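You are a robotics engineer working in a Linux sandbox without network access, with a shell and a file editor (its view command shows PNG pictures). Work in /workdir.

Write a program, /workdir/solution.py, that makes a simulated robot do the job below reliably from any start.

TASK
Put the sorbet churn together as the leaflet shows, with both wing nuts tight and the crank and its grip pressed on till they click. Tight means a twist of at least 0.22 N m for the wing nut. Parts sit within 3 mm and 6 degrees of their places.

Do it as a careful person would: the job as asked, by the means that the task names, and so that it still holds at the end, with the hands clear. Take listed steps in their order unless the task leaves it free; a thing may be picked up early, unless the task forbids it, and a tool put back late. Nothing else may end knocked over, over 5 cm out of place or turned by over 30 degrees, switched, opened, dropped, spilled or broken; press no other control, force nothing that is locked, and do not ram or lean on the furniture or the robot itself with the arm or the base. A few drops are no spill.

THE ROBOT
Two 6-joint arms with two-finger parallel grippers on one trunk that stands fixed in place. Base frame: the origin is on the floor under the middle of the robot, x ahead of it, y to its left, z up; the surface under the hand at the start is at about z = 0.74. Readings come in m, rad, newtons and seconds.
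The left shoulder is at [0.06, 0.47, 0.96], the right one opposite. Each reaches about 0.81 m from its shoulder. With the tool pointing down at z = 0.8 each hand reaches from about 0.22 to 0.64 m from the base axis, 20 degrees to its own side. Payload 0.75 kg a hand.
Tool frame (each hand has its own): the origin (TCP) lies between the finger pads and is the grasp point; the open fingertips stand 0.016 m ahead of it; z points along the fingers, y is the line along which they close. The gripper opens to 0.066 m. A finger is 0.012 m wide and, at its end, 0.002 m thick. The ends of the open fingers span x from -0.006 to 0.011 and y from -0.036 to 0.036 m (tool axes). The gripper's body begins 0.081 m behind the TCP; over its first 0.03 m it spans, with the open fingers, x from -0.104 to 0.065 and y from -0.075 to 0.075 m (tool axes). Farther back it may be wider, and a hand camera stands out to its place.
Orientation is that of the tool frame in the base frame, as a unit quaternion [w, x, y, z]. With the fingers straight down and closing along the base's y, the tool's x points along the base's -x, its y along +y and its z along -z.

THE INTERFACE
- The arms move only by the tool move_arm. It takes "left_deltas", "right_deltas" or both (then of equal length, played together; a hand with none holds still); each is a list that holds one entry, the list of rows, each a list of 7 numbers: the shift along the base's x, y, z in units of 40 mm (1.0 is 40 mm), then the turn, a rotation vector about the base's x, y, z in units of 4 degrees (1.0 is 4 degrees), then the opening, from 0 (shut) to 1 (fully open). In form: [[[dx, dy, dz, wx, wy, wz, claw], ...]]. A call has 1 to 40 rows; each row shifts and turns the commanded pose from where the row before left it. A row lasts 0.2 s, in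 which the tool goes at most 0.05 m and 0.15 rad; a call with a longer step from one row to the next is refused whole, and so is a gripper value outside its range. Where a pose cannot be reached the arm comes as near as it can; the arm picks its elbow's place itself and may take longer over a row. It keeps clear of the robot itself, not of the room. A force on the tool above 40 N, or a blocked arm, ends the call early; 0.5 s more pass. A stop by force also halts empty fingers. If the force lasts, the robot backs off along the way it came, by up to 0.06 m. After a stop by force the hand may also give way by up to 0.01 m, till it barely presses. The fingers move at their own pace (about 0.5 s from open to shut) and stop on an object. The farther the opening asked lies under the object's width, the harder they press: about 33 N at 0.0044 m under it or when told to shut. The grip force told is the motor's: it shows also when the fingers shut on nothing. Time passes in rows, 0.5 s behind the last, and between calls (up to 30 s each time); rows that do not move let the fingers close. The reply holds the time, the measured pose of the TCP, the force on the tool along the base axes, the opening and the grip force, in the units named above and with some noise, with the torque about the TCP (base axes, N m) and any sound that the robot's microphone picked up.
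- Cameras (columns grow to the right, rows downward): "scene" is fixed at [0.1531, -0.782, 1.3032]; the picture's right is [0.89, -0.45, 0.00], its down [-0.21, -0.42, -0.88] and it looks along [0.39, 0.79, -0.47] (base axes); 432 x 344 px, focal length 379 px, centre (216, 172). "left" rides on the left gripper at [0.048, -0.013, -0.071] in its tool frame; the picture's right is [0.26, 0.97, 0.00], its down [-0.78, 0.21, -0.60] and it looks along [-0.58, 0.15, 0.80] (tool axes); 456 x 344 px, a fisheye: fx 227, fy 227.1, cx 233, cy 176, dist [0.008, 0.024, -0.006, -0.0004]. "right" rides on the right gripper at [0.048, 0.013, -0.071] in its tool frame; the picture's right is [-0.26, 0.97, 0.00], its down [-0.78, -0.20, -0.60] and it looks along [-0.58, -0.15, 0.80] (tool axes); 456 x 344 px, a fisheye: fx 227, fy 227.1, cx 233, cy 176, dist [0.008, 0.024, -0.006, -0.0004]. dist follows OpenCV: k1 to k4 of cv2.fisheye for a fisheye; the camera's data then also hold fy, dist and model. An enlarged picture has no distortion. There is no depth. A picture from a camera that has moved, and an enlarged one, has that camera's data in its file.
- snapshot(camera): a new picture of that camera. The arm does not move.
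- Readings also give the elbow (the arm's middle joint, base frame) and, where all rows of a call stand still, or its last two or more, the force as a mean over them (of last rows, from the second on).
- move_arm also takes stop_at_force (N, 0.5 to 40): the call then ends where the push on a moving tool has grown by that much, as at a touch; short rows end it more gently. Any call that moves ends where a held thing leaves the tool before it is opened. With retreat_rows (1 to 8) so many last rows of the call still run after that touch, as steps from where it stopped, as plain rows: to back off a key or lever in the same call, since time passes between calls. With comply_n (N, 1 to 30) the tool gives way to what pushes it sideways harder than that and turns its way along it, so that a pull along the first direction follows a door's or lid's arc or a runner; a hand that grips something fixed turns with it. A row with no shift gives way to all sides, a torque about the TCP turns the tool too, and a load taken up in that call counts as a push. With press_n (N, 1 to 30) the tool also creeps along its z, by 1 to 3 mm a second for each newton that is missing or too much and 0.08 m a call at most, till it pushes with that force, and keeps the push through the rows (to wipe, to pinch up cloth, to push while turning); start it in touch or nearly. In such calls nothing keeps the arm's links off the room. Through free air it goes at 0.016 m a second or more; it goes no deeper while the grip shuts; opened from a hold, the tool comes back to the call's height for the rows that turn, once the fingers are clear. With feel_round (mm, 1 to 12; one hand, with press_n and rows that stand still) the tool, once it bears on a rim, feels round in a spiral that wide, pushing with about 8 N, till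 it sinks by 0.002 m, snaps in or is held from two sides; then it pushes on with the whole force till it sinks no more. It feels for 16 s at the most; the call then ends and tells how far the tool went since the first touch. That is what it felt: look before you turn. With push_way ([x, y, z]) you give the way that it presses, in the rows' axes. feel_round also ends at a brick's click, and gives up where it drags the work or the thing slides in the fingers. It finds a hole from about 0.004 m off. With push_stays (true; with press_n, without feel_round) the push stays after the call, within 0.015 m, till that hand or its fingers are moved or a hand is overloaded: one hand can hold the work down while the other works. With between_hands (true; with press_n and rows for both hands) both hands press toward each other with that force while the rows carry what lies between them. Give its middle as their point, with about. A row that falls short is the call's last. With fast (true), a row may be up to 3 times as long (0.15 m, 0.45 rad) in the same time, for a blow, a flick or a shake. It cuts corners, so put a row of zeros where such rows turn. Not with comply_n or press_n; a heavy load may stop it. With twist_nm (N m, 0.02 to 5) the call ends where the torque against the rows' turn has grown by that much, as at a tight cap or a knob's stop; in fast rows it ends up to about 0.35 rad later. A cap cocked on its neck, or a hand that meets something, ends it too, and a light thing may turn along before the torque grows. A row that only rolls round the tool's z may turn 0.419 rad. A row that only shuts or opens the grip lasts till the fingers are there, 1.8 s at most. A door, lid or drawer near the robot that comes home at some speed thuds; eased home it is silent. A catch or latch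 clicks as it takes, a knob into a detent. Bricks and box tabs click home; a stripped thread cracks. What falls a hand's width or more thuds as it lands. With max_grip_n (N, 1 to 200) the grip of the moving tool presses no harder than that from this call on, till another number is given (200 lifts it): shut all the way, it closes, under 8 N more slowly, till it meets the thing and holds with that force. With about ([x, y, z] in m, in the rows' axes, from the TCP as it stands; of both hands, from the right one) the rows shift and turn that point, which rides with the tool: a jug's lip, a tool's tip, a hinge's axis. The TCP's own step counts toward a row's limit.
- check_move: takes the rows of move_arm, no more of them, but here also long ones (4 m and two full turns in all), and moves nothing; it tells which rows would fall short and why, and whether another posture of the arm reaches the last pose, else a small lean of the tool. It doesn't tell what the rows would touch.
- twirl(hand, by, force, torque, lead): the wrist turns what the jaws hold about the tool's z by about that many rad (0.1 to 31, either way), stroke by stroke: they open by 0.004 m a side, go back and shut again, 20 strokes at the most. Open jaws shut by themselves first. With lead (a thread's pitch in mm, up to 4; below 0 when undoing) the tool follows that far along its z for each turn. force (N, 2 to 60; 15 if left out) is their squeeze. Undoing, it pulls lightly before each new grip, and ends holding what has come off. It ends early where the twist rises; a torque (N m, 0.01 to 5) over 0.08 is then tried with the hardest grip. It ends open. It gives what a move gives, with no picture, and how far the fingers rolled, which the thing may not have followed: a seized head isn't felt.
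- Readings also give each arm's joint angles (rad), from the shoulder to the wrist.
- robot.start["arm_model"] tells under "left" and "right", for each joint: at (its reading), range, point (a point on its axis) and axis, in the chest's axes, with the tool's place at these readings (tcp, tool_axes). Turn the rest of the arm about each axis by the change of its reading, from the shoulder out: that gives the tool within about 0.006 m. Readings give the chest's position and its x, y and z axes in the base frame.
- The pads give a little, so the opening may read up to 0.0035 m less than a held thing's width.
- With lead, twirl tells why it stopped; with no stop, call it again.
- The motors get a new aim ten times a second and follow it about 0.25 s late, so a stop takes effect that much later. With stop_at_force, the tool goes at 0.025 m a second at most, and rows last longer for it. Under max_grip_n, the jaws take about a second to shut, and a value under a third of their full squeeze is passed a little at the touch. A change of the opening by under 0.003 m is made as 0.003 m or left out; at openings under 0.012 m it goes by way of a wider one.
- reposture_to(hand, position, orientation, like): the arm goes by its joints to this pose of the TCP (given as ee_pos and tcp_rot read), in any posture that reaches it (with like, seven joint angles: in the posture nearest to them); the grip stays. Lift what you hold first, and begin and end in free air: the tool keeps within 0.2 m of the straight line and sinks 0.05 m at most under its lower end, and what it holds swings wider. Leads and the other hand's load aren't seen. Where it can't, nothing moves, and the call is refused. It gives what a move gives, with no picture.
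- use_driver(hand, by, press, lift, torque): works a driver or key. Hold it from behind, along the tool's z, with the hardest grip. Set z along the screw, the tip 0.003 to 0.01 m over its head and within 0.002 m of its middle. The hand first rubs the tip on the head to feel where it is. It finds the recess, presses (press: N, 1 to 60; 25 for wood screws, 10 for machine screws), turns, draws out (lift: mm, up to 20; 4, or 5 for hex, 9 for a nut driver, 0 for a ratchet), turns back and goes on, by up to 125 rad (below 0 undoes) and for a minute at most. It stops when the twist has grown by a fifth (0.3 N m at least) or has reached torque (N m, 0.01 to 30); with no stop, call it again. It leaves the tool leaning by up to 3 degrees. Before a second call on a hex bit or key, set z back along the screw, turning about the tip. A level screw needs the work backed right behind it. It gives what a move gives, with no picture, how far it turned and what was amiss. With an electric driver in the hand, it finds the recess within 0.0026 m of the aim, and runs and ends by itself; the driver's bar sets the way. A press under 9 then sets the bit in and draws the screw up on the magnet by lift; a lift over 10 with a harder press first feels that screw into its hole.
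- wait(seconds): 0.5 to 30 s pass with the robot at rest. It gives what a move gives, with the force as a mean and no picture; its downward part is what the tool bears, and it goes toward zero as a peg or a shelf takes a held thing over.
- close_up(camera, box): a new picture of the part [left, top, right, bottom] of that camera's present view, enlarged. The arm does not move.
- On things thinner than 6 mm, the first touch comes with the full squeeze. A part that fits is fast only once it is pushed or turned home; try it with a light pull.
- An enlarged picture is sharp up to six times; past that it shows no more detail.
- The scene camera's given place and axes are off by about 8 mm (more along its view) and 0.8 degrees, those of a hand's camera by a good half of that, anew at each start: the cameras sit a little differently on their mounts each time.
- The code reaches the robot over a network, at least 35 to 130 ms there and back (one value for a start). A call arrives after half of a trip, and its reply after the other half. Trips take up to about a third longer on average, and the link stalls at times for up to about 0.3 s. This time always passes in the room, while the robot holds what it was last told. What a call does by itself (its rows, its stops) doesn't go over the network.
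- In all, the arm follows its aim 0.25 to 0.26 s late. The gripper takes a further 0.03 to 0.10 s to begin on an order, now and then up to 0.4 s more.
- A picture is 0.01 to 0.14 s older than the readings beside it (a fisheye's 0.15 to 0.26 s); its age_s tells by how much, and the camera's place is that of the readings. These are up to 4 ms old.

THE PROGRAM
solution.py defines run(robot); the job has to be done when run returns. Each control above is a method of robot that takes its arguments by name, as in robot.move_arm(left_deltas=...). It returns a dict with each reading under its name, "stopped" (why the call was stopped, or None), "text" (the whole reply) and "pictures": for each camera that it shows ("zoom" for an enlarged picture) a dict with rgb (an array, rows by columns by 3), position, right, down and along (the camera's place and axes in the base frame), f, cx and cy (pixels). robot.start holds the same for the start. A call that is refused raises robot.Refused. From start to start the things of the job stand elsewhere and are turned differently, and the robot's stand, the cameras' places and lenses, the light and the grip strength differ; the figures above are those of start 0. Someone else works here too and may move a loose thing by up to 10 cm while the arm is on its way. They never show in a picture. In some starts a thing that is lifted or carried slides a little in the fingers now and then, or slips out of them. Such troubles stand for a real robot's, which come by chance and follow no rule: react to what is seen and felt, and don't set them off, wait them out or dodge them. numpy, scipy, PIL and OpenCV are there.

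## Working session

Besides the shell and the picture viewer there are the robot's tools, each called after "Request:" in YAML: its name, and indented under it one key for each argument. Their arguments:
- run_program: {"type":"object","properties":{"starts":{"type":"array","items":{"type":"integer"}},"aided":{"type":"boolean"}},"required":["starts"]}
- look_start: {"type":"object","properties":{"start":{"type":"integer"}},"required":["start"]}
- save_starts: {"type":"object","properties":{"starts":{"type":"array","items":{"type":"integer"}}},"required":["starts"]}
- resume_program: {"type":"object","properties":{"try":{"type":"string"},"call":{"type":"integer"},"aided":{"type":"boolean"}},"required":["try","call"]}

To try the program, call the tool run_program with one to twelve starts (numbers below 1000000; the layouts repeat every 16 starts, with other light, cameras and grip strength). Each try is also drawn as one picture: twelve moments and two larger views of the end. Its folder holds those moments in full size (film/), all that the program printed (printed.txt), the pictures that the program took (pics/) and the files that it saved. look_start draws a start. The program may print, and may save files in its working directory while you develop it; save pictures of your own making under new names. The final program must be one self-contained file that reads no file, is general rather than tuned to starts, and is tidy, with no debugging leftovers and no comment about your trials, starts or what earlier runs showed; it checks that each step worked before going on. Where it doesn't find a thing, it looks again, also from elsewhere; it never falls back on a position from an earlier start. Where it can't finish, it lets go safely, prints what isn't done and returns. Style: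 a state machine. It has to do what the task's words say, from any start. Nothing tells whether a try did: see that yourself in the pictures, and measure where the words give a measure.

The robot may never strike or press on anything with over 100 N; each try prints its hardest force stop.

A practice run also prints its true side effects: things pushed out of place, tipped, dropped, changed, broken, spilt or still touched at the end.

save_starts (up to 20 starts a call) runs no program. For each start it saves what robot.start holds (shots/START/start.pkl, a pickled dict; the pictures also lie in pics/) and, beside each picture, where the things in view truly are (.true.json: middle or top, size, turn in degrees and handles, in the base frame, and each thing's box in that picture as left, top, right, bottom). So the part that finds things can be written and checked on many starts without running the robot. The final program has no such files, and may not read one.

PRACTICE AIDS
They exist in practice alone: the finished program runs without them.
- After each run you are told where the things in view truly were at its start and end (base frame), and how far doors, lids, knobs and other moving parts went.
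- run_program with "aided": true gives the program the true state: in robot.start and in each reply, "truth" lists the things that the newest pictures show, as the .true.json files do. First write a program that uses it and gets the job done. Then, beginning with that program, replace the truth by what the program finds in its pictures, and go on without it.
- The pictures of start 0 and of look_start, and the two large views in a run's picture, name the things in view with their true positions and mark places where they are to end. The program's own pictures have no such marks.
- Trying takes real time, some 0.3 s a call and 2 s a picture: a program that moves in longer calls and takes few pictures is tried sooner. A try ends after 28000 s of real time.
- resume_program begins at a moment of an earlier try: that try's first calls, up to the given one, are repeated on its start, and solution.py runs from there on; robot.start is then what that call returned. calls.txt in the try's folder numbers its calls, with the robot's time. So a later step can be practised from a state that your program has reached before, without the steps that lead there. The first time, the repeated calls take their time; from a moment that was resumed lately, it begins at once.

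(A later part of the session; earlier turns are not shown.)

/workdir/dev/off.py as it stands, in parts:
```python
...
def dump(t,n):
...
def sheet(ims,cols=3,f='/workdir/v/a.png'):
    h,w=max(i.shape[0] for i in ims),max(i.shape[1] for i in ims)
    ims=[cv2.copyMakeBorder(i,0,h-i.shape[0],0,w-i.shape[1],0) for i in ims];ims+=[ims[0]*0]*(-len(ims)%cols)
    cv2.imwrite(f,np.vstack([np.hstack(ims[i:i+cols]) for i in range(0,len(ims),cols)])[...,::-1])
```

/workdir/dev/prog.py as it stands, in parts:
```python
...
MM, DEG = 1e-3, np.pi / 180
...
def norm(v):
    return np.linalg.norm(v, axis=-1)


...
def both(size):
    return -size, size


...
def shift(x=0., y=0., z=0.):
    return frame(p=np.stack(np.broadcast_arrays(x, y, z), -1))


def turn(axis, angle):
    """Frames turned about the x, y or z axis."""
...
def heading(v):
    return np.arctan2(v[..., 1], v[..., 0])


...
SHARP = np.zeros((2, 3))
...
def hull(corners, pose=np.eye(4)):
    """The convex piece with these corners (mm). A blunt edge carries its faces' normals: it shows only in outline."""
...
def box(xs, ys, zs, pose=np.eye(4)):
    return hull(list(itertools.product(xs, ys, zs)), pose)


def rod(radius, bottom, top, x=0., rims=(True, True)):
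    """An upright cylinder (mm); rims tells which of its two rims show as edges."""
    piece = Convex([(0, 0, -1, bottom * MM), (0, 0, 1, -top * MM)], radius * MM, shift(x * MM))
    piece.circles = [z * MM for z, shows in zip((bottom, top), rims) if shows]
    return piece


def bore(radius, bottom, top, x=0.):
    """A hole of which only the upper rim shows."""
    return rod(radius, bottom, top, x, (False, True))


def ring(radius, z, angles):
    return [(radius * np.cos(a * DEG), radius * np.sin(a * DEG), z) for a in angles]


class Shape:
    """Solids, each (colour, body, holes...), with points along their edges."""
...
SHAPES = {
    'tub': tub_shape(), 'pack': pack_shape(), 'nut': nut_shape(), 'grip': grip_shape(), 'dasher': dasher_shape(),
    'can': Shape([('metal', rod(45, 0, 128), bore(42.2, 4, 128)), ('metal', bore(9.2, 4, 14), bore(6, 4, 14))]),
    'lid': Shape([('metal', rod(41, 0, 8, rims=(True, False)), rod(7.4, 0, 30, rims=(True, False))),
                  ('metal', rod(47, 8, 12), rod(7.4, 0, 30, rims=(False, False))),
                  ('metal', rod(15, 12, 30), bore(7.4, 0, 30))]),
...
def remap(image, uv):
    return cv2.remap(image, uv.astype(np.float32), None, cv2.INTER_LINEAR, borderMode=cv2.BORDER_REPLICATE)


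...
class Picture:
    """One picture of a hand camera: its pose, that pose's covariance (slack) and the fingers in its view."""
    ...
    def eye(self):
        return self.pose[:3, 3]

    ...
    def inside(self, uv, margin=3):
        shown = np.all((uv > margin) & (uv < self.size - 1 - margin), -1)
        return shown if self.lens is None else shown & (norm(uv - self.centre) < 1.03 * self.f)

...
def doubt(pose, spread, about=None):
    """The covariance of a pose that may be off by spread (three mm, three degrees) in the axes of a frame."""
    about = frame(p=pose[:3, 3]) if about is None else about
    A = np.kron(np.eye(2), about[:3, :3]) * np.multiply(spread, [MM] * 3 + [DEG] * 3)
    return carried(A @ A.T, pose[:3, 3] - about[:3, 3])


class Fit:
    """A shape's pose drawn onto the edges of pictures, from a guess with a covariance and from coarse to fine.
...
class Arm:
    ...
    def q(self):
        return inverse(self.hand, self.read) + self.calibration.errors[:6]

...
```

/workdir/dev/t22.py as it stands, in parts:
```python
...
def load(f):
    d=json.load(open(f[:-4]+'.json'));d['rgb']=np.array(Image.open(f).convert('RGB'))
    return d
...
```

View /workdir/v/a.png

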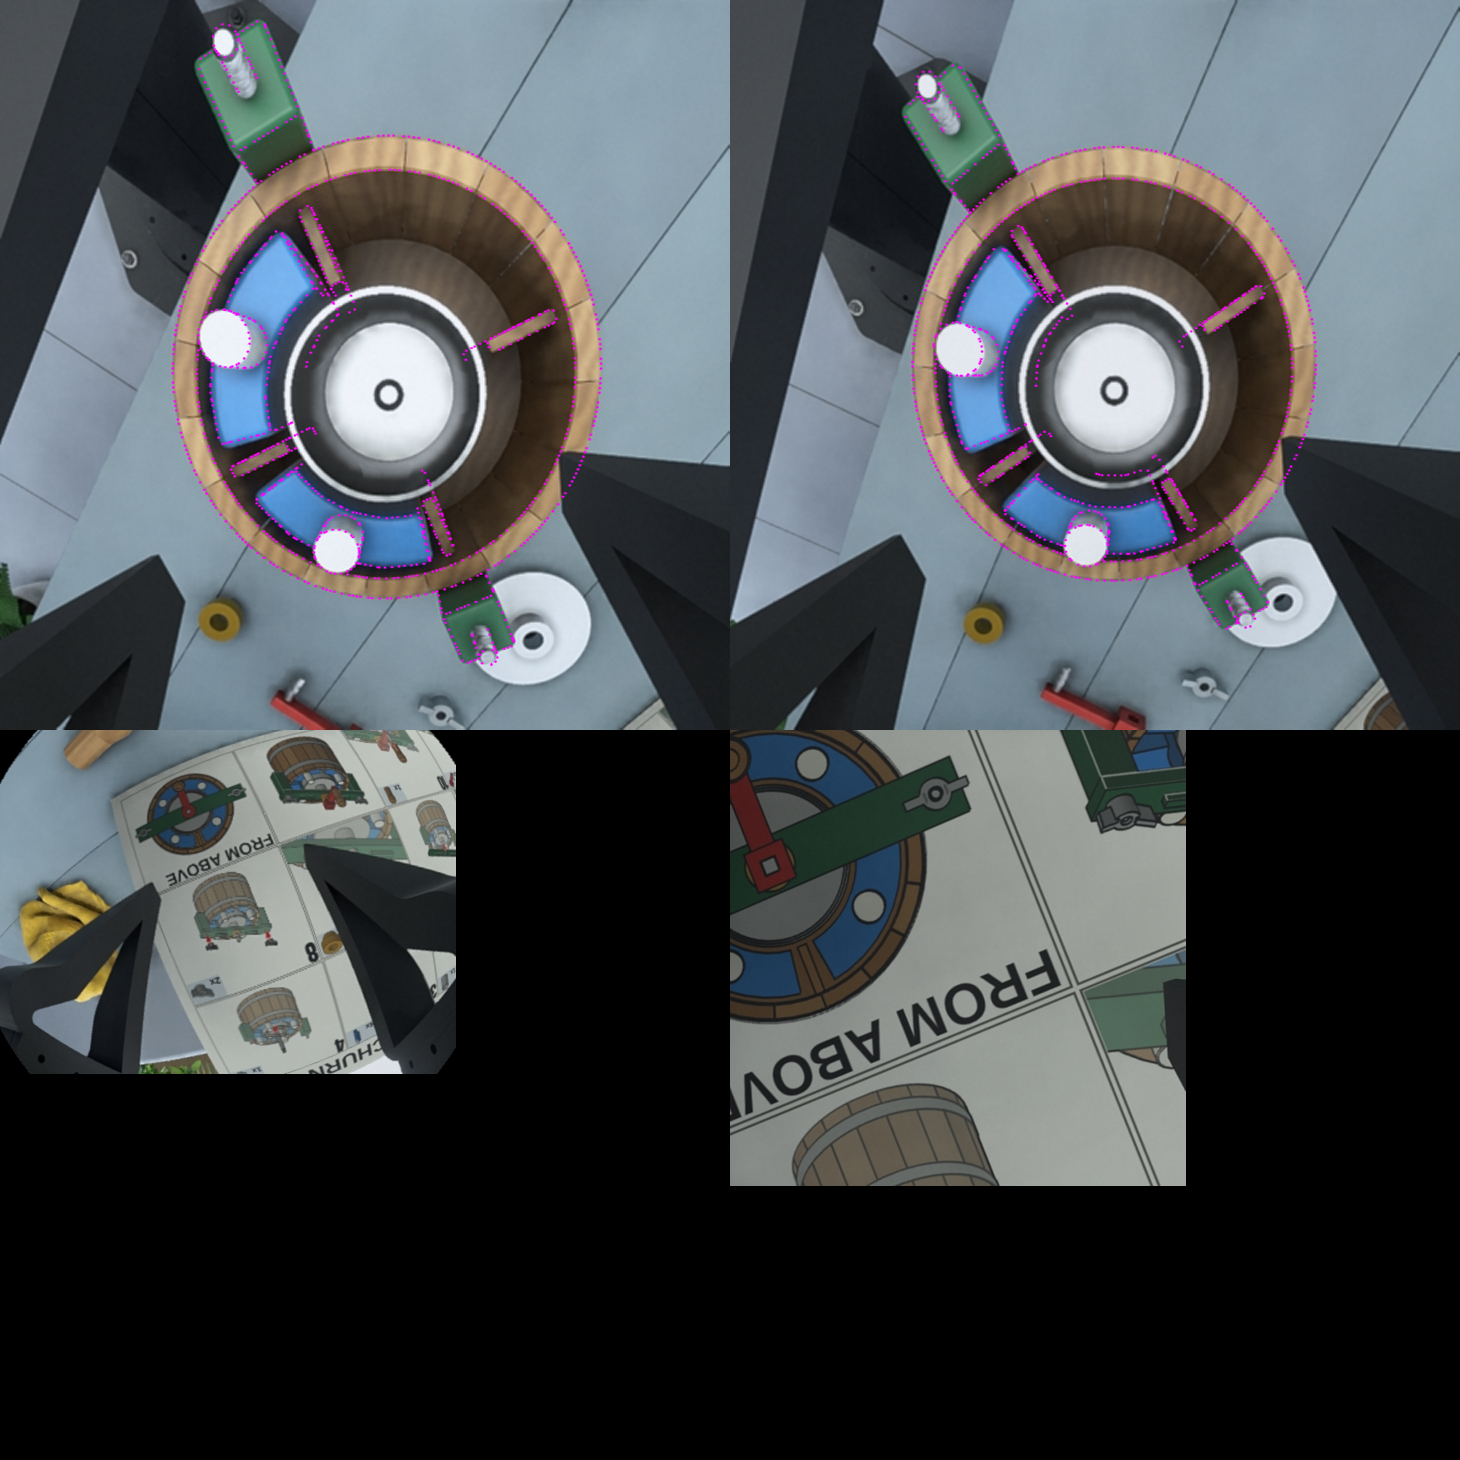

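```bash
cd /workdir && cat > /tmp/q.py <<'EOF'
exec(open('/workdir/dev/off.py').read())
def ld(f):
    rgb,f,lens,centre,Q,*x=pickle.load(open(f'/workdir/runs/018_start2/{f}.pkl','rb'))
    p=Picture(dict(rgb=rgb,f=f,dist=lens,cx=centre[0]+.5,cy=centre[1]+.5),1);p.pose=Q;return p,*x
EOF
cat > /tmp/p.py <<'EOF'
exec(open('/tmp/q.py').read())
sheet([cv2.resize(np.uint8(np.clip(ld(n)[0].rgb*1.6,0,255)),None,fx=1.1,fy=1.1) for n in('leaf0','leaf1','leaf2')],3)
EOF
python3 /tmp/p.py
```

```text
(no output)
```

View /workdir/v/a.png

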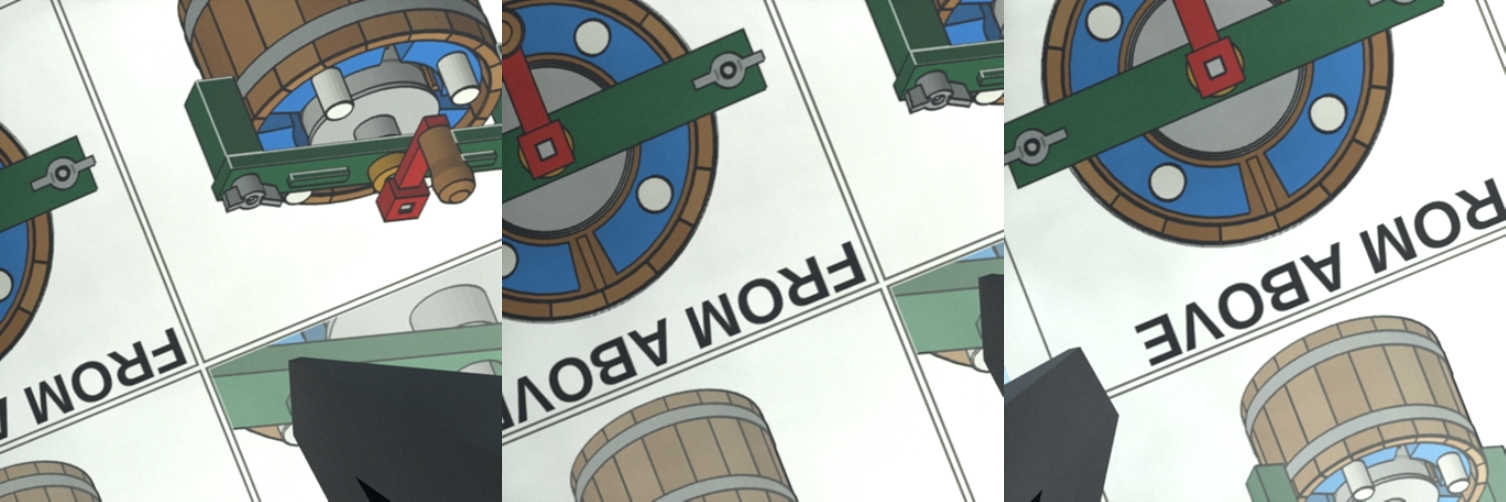

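```bash
cd /workdir && cat > /tmp/p.py <<'EOF'
exec(open('/tmp/q.py').read())
p=ld('leaf2')[0];g=cv2.GaussianBlur(p.rgb.astype(np.float32),(0,0),.6)
def centroid(u,v,r):
    Y,X=np.indices(g.shape[:2]);m=(np.hypot(X-u,Y-v)<r)&(g.min(2)>.6*g[int(v),int(u)].min());return np.array([X[m].mean(),Y[m].mean()])
c=centroid(211/1.1,68/1.1,10);caps=[centroid(u/1.1,v/1.1,21) for u,v in((100,21),(164,182),(323,114))];stud=centroid(28/1.1,146/1.1,4)
print(c,caps,stud)
# outer edge
pts=[]
for a in np.arange(-15,215,3)*DEG:
    if 140<a/DEG<172: continue
    r=np.arange(135,185,.1);uv=c+np.outer(r,[np.cos(a),np.sin(a)])
    if not p.inside(uv).all(): continue
    v=remap(g,uv[None])[0].mean(1);dark=np.flatnonzero(v<.55*v[-1])
    pts.append(uv[dark[-1]])
pts=np.array(pts)
def rays(uv): return np.c_[(np.atleast_2d(uv)-p.centre)/p.f,np.ones(len(np.atleast_2d(uv)))]
def flat(x,uv):
    R=Rotation.from_rotvec([x[0],x[1],0]).as_matrix();d=rays(uv)@R;d0=rays(c)@R
    return (d[:,:2]/d[:,2:]-d0[:,:2]/d0[:,2:])*x[2]
s=least_squares(lambda x:norm(flat(x,pts))-97.7,[.1,.1,800],loss='soft_l1',f_scale=.3);print(s.x,np.std(s.fun))
for q in caps+[stud]: w=flat(s.x,q)[0];print(norm(w),heading(w)/DEG)
x=s.x;R=Rotation.from_rotvec([x[0],x[1],0]).as_matrix();d0=rays(c)@R
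a0=heading(flat(x,stud)[0]);A,Rr=np.meshgrid(a0-np.arange(0,180,.125)*DEG,np.arange(120,35,-.125))
d=np.dstack([Rr*np.cos(A)/x[2]+d0[0,0]/d0[0,2],Rr*np.sin(A)/x[2]+d0[0,1]/d0[0,2],1+0*A])@R.T
im=np.uint8(np.clip(remap(p.rgb,d[...,:2]/d[...,2:]*p.f+p.centre)*1.7,0,255))
for r in range(40,120,5): cv2.putText(im,f'{r}',(30,int((120-r)*8)+4),0,.4,(255,0,255));im[int((120-r)*8),::6]=(255,0,255)
for a in range(0,180,5): im[::8,a*8]=(255,255,0)
sheet([im],1)
EOF
python3 /tmp/p.py
```

```text
[191.7  60.9] [array([90.7, 19.4]), array([148.4, 165.2]), array([294., 103.])] [ 25.1 133. ]Traceback (most recent call last):
  File "/tmp/p.py", line 14, in <module>
    pts.append(uv[dark[-1]])
                  ~~~~^^^^
IndexError: index -1 is out of bounds for axis 0 with size 0
```

View /workdir/v/a.png

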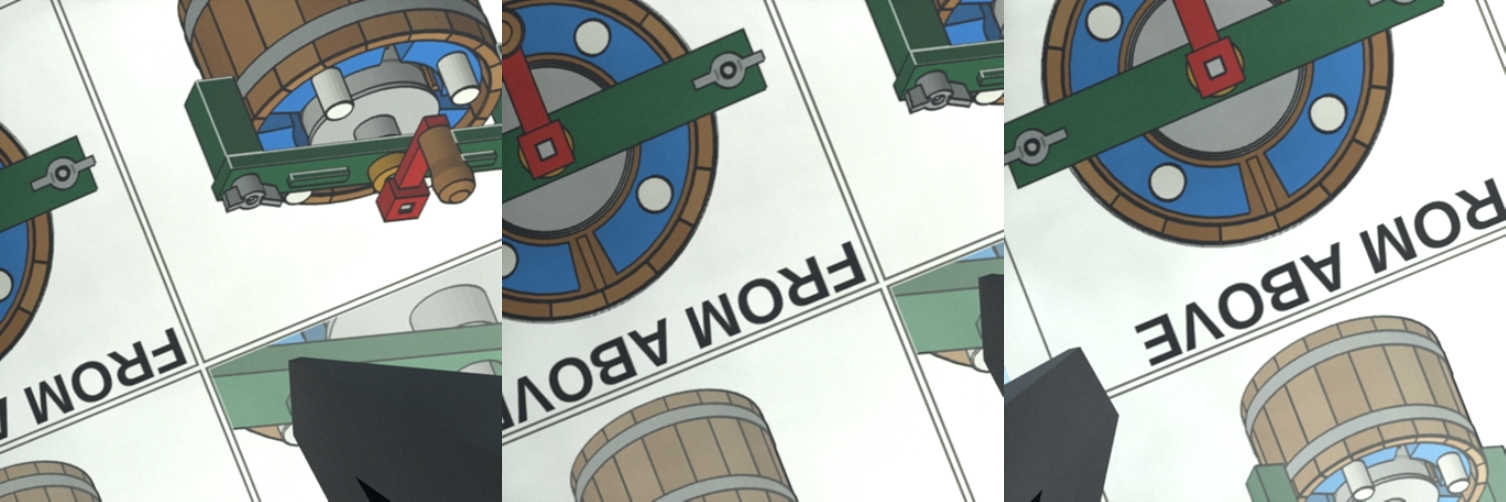

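```bash
cd /workdir && sed -i 's/dark=np.flatnonzero(v<.55\*v\[-1\])/dark=np.flatnonzero(v<.55*v.max())\n    if v[-1]<.8*v.max() or not len(dark): continue/' /tmp/p.py && python3 /tmp/p.py
```

```text
[191.7  60.9] [array([90.7, 19.4]), array([148.4, 165.2]), array([294., 103.])] [ 25.1 133. ]
[  0.3  -0.2 799.5] 5.298168159801834
94.60409612458372 -160.91137509696202
106.03593404780815 115.37749310472844
103.25154065240947 19.147709228978137
171.47116174465205 156.22284962957565
```

```bash
cd /workdir && sed -i 's/\[.1,.1,800\],loss=.soft_l1.,f_scale=.3)/[.1,.1,p.f*.6],loss="soft_l1",f_scale=.3,x_scale=[1,1,500])/; s/^pts=np.array(pts)/pts=np.array(pts);print(norm(pts-c).round(),p.f)/; s/np.arange(135,185,.1)/np.arange(135,174,.1)/' /tmp/p.py && python3 /tmp/p.py
```

```text
[191.7  60.9] [array([90.7, 19.4]), array([148.4, 165.2]), array([294., 103.])] [ 25.1 133. ]
[163. 162. 162. 162. 162. 162. 161. 161. 161. 161. 160. 160. 160. 160. 160. 160. 160. 160. 161. 161. 161. 161. 161. 161. 161. 161. 161. 161. 161. 161. 162. 162. 162. 162. 163. 163. 163. 163. 163.
 163. 163. 163. 163. 163. 163. 163. 163. 163. 162. 162. 162. 158. 158. 158. 158. 158. 158. 157. 157. 157.] 757.4
[  0.    0.1 449.2] 0.21510146496306667
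67.70516749055727 -156.67324781609133
67.68403608723028 113.10695199027441
67.43870165750855 23.38386232645953
111.0464688456445 158.23190199137963
```

View /workdir/v/a.png

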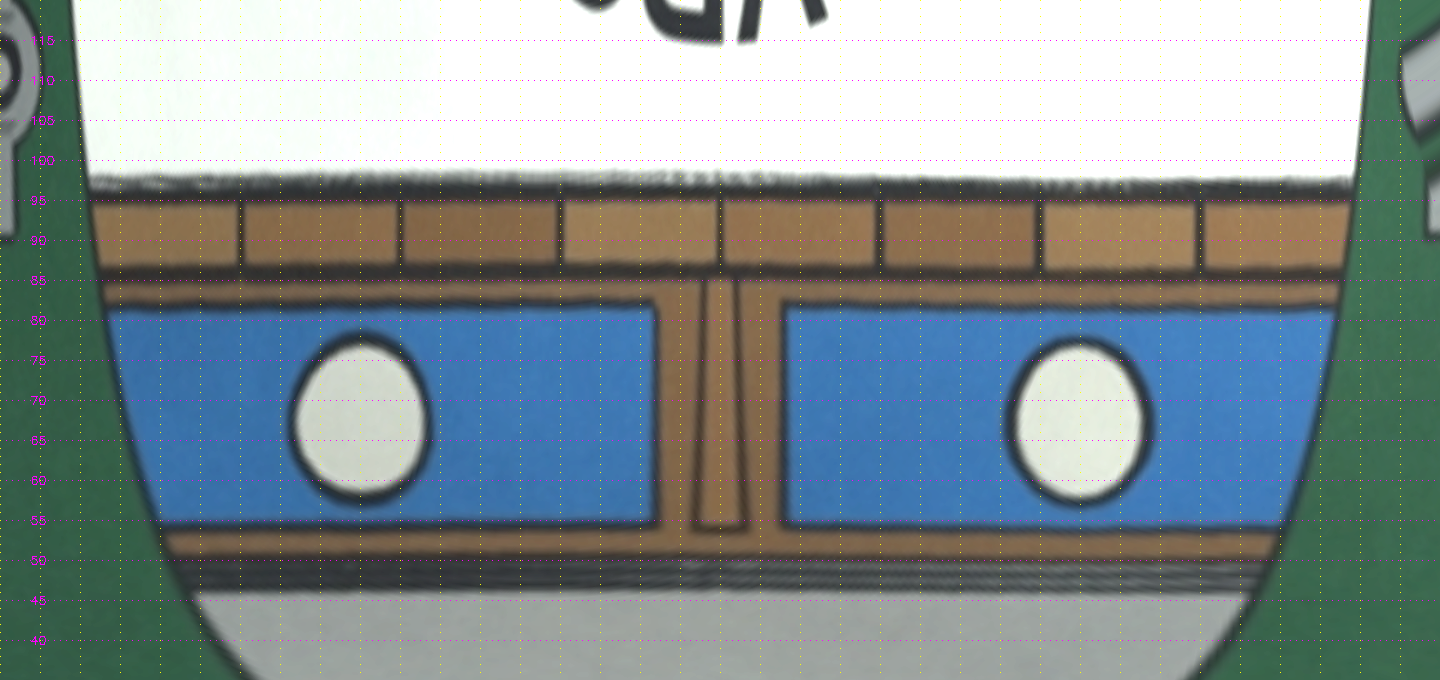

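```bash
cd /workdir && cat > dev/tune.py <<'EOF'
exec(open('/workdir/dev/off.py').read())
import glob
def tune(build,P,data,steps=.5,rounds=1,only=None):
    def score(P):
        s=build(**P);return np.mean([Fit(s,g,doubt(g,(2,2,2,.5,.5,1)),pp,o,coarse=.5*MM).quality for g,pp,o in data])
    for r in range(rounds):
        s=build(**P)
        data[:]=[(Fit(s,g,doubt(g,(3,3,3,1,1,2)),pp,o).pose,pp,o) for g,pp,o in data]
        for k in only or P:
            st=steps.get(k,.5) if isinstance(steps,dict) else steps
            v=[score({**P,k:P[k]+d*st}) for d in(-2,-1,0,1,2)];c=np.polyfit([-2,-1,0,1,2],v,2)
            d=np.clip(-c[1]/2/c[0],-2,2) if c[0]<0 else (np.argmax(v)-2)
            print(k,P[k],'->',round(P[k]+d*st,2),(np.array(v)*1000).round().tolist(),flush=True);P[k]=round(P[k]+d*st,2)
    return P
def dumps(runs,name,least=.3):
    for run in runs:
        for f in sorted(glob.glob(f'/workdir/runs/{run}/fits/*_{name}.jpg')):
            n=int(os.path.basename(f)[:3])
            if os.path.exists(f'/workdir/runs/{run}/fits/{n:03d}.pkl'): yield run,n,dump(run,n)
EOF
cat > /tmp/a.py <<'EOF'
exec(open('/workdir/dev/tune.py').read())
def build(ro,ri,a,top,cr,ct,lo):
    facets=np.linspace(-a,a,9)
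    body=hull([p for z in (lo,top) for p in ring(ro,z,facets)+ring(ri,z,both(a))],shift(-.068))
    body.lines=[(a_,b,n) for a_,b,n in body.lines if min(a_[0],b[0])>.05 or a_[1]*b[1]>0]
    for z in (lo,top):
        arc=np.array(ring(ri,z,facets))*MM;body.lines+=[(a_,b,SHARP) for a_,b in zip(arc,arc[1:])]
    return Shape([('blue',body,rod(ri,lo,top,-68,(False,False))),('pale',rod(cr,top,ct))])
data=[(d[3],d[4],d[5]) for run,n,d in dumps(['017_start2','013_start0'],'pack') if n>80 or run[2]=='7'][::2][:14]
print(len(data),np.mean([Fit(SHAPES['pack'],g,doubt(g,(2,2,2,.5,.5,1)),pp,o,coarse=.5*MM).quality for g,pp,o in data]))
print(tune(build,dict(ro=81.5,ri=54.8,a=36.,top=115,cr=10.5,ct=148,lo=0),data,.4,2))
EOF
cat > /tmp/b.py <<'EOF'
exec(open('/workdir/dev/tune.py').read())
def build(ro,ri,rim,hoop,h1,h2,h3,h4,pi,po,pw,p0,p1,sr,st,dw,dt,di):
    inside=rod(ri,18,rim,rims=(False,False))
    return Shape([('wood',rod(ro,0,rim),bore(ri,18,rim)),('wood',rod(hoop,h1,h2),inside),('wood',rod(hoop,h3,h4),inside)]
      +[('green',box((k*pi,k*po),both(pw),(p0,p1))) for k in both(1)]+[('metal',bore(sr,p1,st,k*112)) for k in both(1)]
      +[('wood',box((di,86),both(dw),(18,dt),turn('z',k*np.pi/2))) for k in range(4)],2*MM)
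data=[]
for run,n,d in list(dumps(['017_start2','013_start0'],'pack'))+list(dumps(['017_start2'],'can')):
    if len(d[4])==2 and (n>80 or run[2]=='7') and d[5] and d[5][0][0] is SHAPES['tub'] and norm((d[5][0][1]-d[3])[:2,3])<.1:
        for p in d[4]:
            if p.lens is None: p.slack=1e-12*np.eye(6);data.append((d[5][0][1],[p],d[5][1:]+[(SHAPES[d[0]],d[3])]))
data=data[::max(1,len(data)//7)]
exec(open('/tmp/q.py').read().split('\n',1)[1])
for k in(0,1): p,T,packs=ld(f'top{k}');data.append((T,[p],[(SHAPES['pack'],g) for g in packs]))
print(len(data))
print(tune(build,dict(ro=96.3,ri=86,rim=140,hoop=97.2,h1=19,h2=36,h3=105,h4=122,pi=97.5,po=125.4,pw=13,p0=100,p1=170,sr=3.8,st=198,dw=3,dt=121,di=54),data,dict(h1=.7,h2=.7,h3=.7,h4=.7,p0=1,dt=1,di=1,st=1,pi=1),2))
EOF
(timeout 560 python3 /tmp/a.py > v/s1.txt 2>&1 & timeout 560 python3 /tmp/b.py > v/s2.txt 2>&1; wait); cat v/s1.txt v/s2.txt
```

```text
14 0.4408071457007119
ro 81.5 -> 81.8 [443.0, 455.0, 459.0, 458.0, 457.0]
ri 54.8 -> 55.34 [436.0, 445.0, 460.0, 467.0, 461.0]
a 36.0 -> 36.24 [445.0, 456.0, 467.0, 469.0, 460.0]
top 115 -> 114.56 [472.0, 471.0, 470.0, 468.0, 458.0]
cr 10.5 -> 10.09 [467.0, 488.0, 470.0, 440.0, 417.0]
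ct 148 -> 148.29 [476.0, 482.0, 489.0, 489.0, 486.0]
lo 0 -> 0.74 [485.0, 489.0, 489.0, 489.0, 491.0]
ro 81.8 -> 81.93 [469.0, 482.0, 489.0, 490.0, 477.0]
ri 55.34 -> 55.33 [473.0, 490.0, 491.0, 485.0, 474.0]
a 36.24 -> 36.09 [477.0, 488.0, 491.0, 480.0, 462.0]
top 114.56 -> 114.49 [486.0, 491.0, 491.0, 489.0, 483.0]
cr 10.09 -> 10.11 [440.0, 472.0, 491.0, 472.0, 445.0]
ct 148.29 -> 148.18 [486.0, 491.0, 491.0, 488.0, 482.0]
lo 0.74 -> 1.05 [488.0, 490.0, 491.0, 491.0, 491.0]
{'ro': np.float64(81.93), 'ri': np.float64(55.33), 'a': np.float64(36.09), 'top': np.float64(114.49), 'cr': np.float64(10.11), 'ct': np.float64(148.18), 'lo': np.float64(1.05)}
14
ro 96.3 -> 96.55 [499.0, 527.0, 533.0, 533.0, 525.0]
ri 86 -> 85.45 [537.0, 545.0, 535.0, 524.0, 505.0]
rim 140 -> 140.04 [533.0, 544.0, 545.0, 542.0, 537.0]
hoop 97.2 -> 97.36 [532.0, 536.0, 543.0, 542.0, 535.0]
h1 19 -> 18.35 [545.0, 545.0, 545.0, 543.0, 539.0]
h2 36 -> 35.75 [544.0, 545.0, 546.0, 544.0, 542.0]
h3 105 -> 104.87 [540.0, 543.0, 549.0, 541.0, 537.0]
h4 122 -> 121.99 [539.0, 543.0, 546.0, 544.0, 539.0]
pi 97.5 -> 97.64 [529.0, 538.0, 546.0, 544.0, 532.0]
po 125.4 -> 125.11 [542.0, 546.0, 545.0, 542.0, 535.0]
pw 13 -> 12.71 [544.0, 548.0, 545.0, 546.0, 532.0]
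p0 100 -> 100.28 [542.0, 546.0, 550.0, 547.0, 545.0]
p1 170 -> 170.15 [540.0, 547.0, 549.0, 544.0, 545.0]
sr 3.8 -> 3.48 [546.0, 547.0, 545.0, 547.0, 543.0]
st 198 -> 196.0 [547.0, 546.0, 545.0, 547.0, 544.0]
dw 3 -> 2.85 [542.0, 548.0, 547.0, 547.0, 536.0]
dt 121 -> 120.12 [550.0, 549.0, 551.0, 544.0, 529.0]
di 54 -> 54.36 [540.0, 545.0, 552.0, 548.0, 545.0]
ro 96.55 -> 96.33 [537.0, 547.0, 548.0, 542.0, 511.0]
ri 85.45 -> 85.46 [528.0, 543.0, 554.0, 540.0, 531.0]
rim 140.04 -> 139.7 [549.0, 553.0, 552.0, 546.0, 537.0]
hoop 97.36 -> 97.4 [536.0, 549.0, 552.0, 550.0, 539.0]
h1 18.35 -> 18.48 [548.0, 546.0, 553.0, 551.0, 547.0]
h2 35.75 -> 35.8 [548.0, 551.0, 555.0, 551.0, 549.0]
h3 104.87 -> 105.02 [541.0, 549.0, 554.0, 551.0, 546.0]
h4 121.99 -> 122.05 [544.0, 549.0, 554.0, 552.0, 544.0]
pi 97.64 -> 97.59 [536.0, 548.0, 552.0, 545.0, 535.0]
po 125.11 -> 125.1 [543.0, 547.0, 553.0, 549.0, 542.0]
pw 12.71 -> 12.74 [548.0, 553.0, 553.0, 553.0, 548.0]
p0 100.28 -> 102.28 [547.0, 551.0, 548.0, 551.0, 552.0]
p1 170.15 -> 170.29 [541.0, 547.0, 552.0, 547.0, 546.0]
sr 3.48 -> 3.66 [544.0, 546.0, 548.0, 550.0, 545.0]
st 196.0 -> 194.0 [550.0, 548.0, 548.0, 549.0, 547.0]
dw 2.85 -> 2.9 [537.0, 546.0, 550.0, 544.0, 540.0]
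dt 120.12 -> 120.16 [537.0, 542.0, 547.0, 547.0, 536.0]
di 54.36 -> 54.57 [538.0, 546.0, 548.0, 545.0, 542.0]
{'ro': np.float64(96.33), 'ri': np.float64(85.46), 'rim': np.float64(139.7), 'hoop': np.float64(97.4), 'h1': np.float64(18.48), 'h2': np.float64(35.8), 'h3': np.float64(105.02), 'h4': np.float64(122.05), 'pi': np.float64(97.59), 'po': np.float64(125.1), 'pw': np.float64(12.74), 'p0': np.float64(102.28), 'p1': np.float64(170.29), 'sr': np.float64(3.66), 'st': np.float64(194.0), 'dw': np.float64(2.9), 'dt': np.float64(120.16), 'di': np.float64(54.57)}
```

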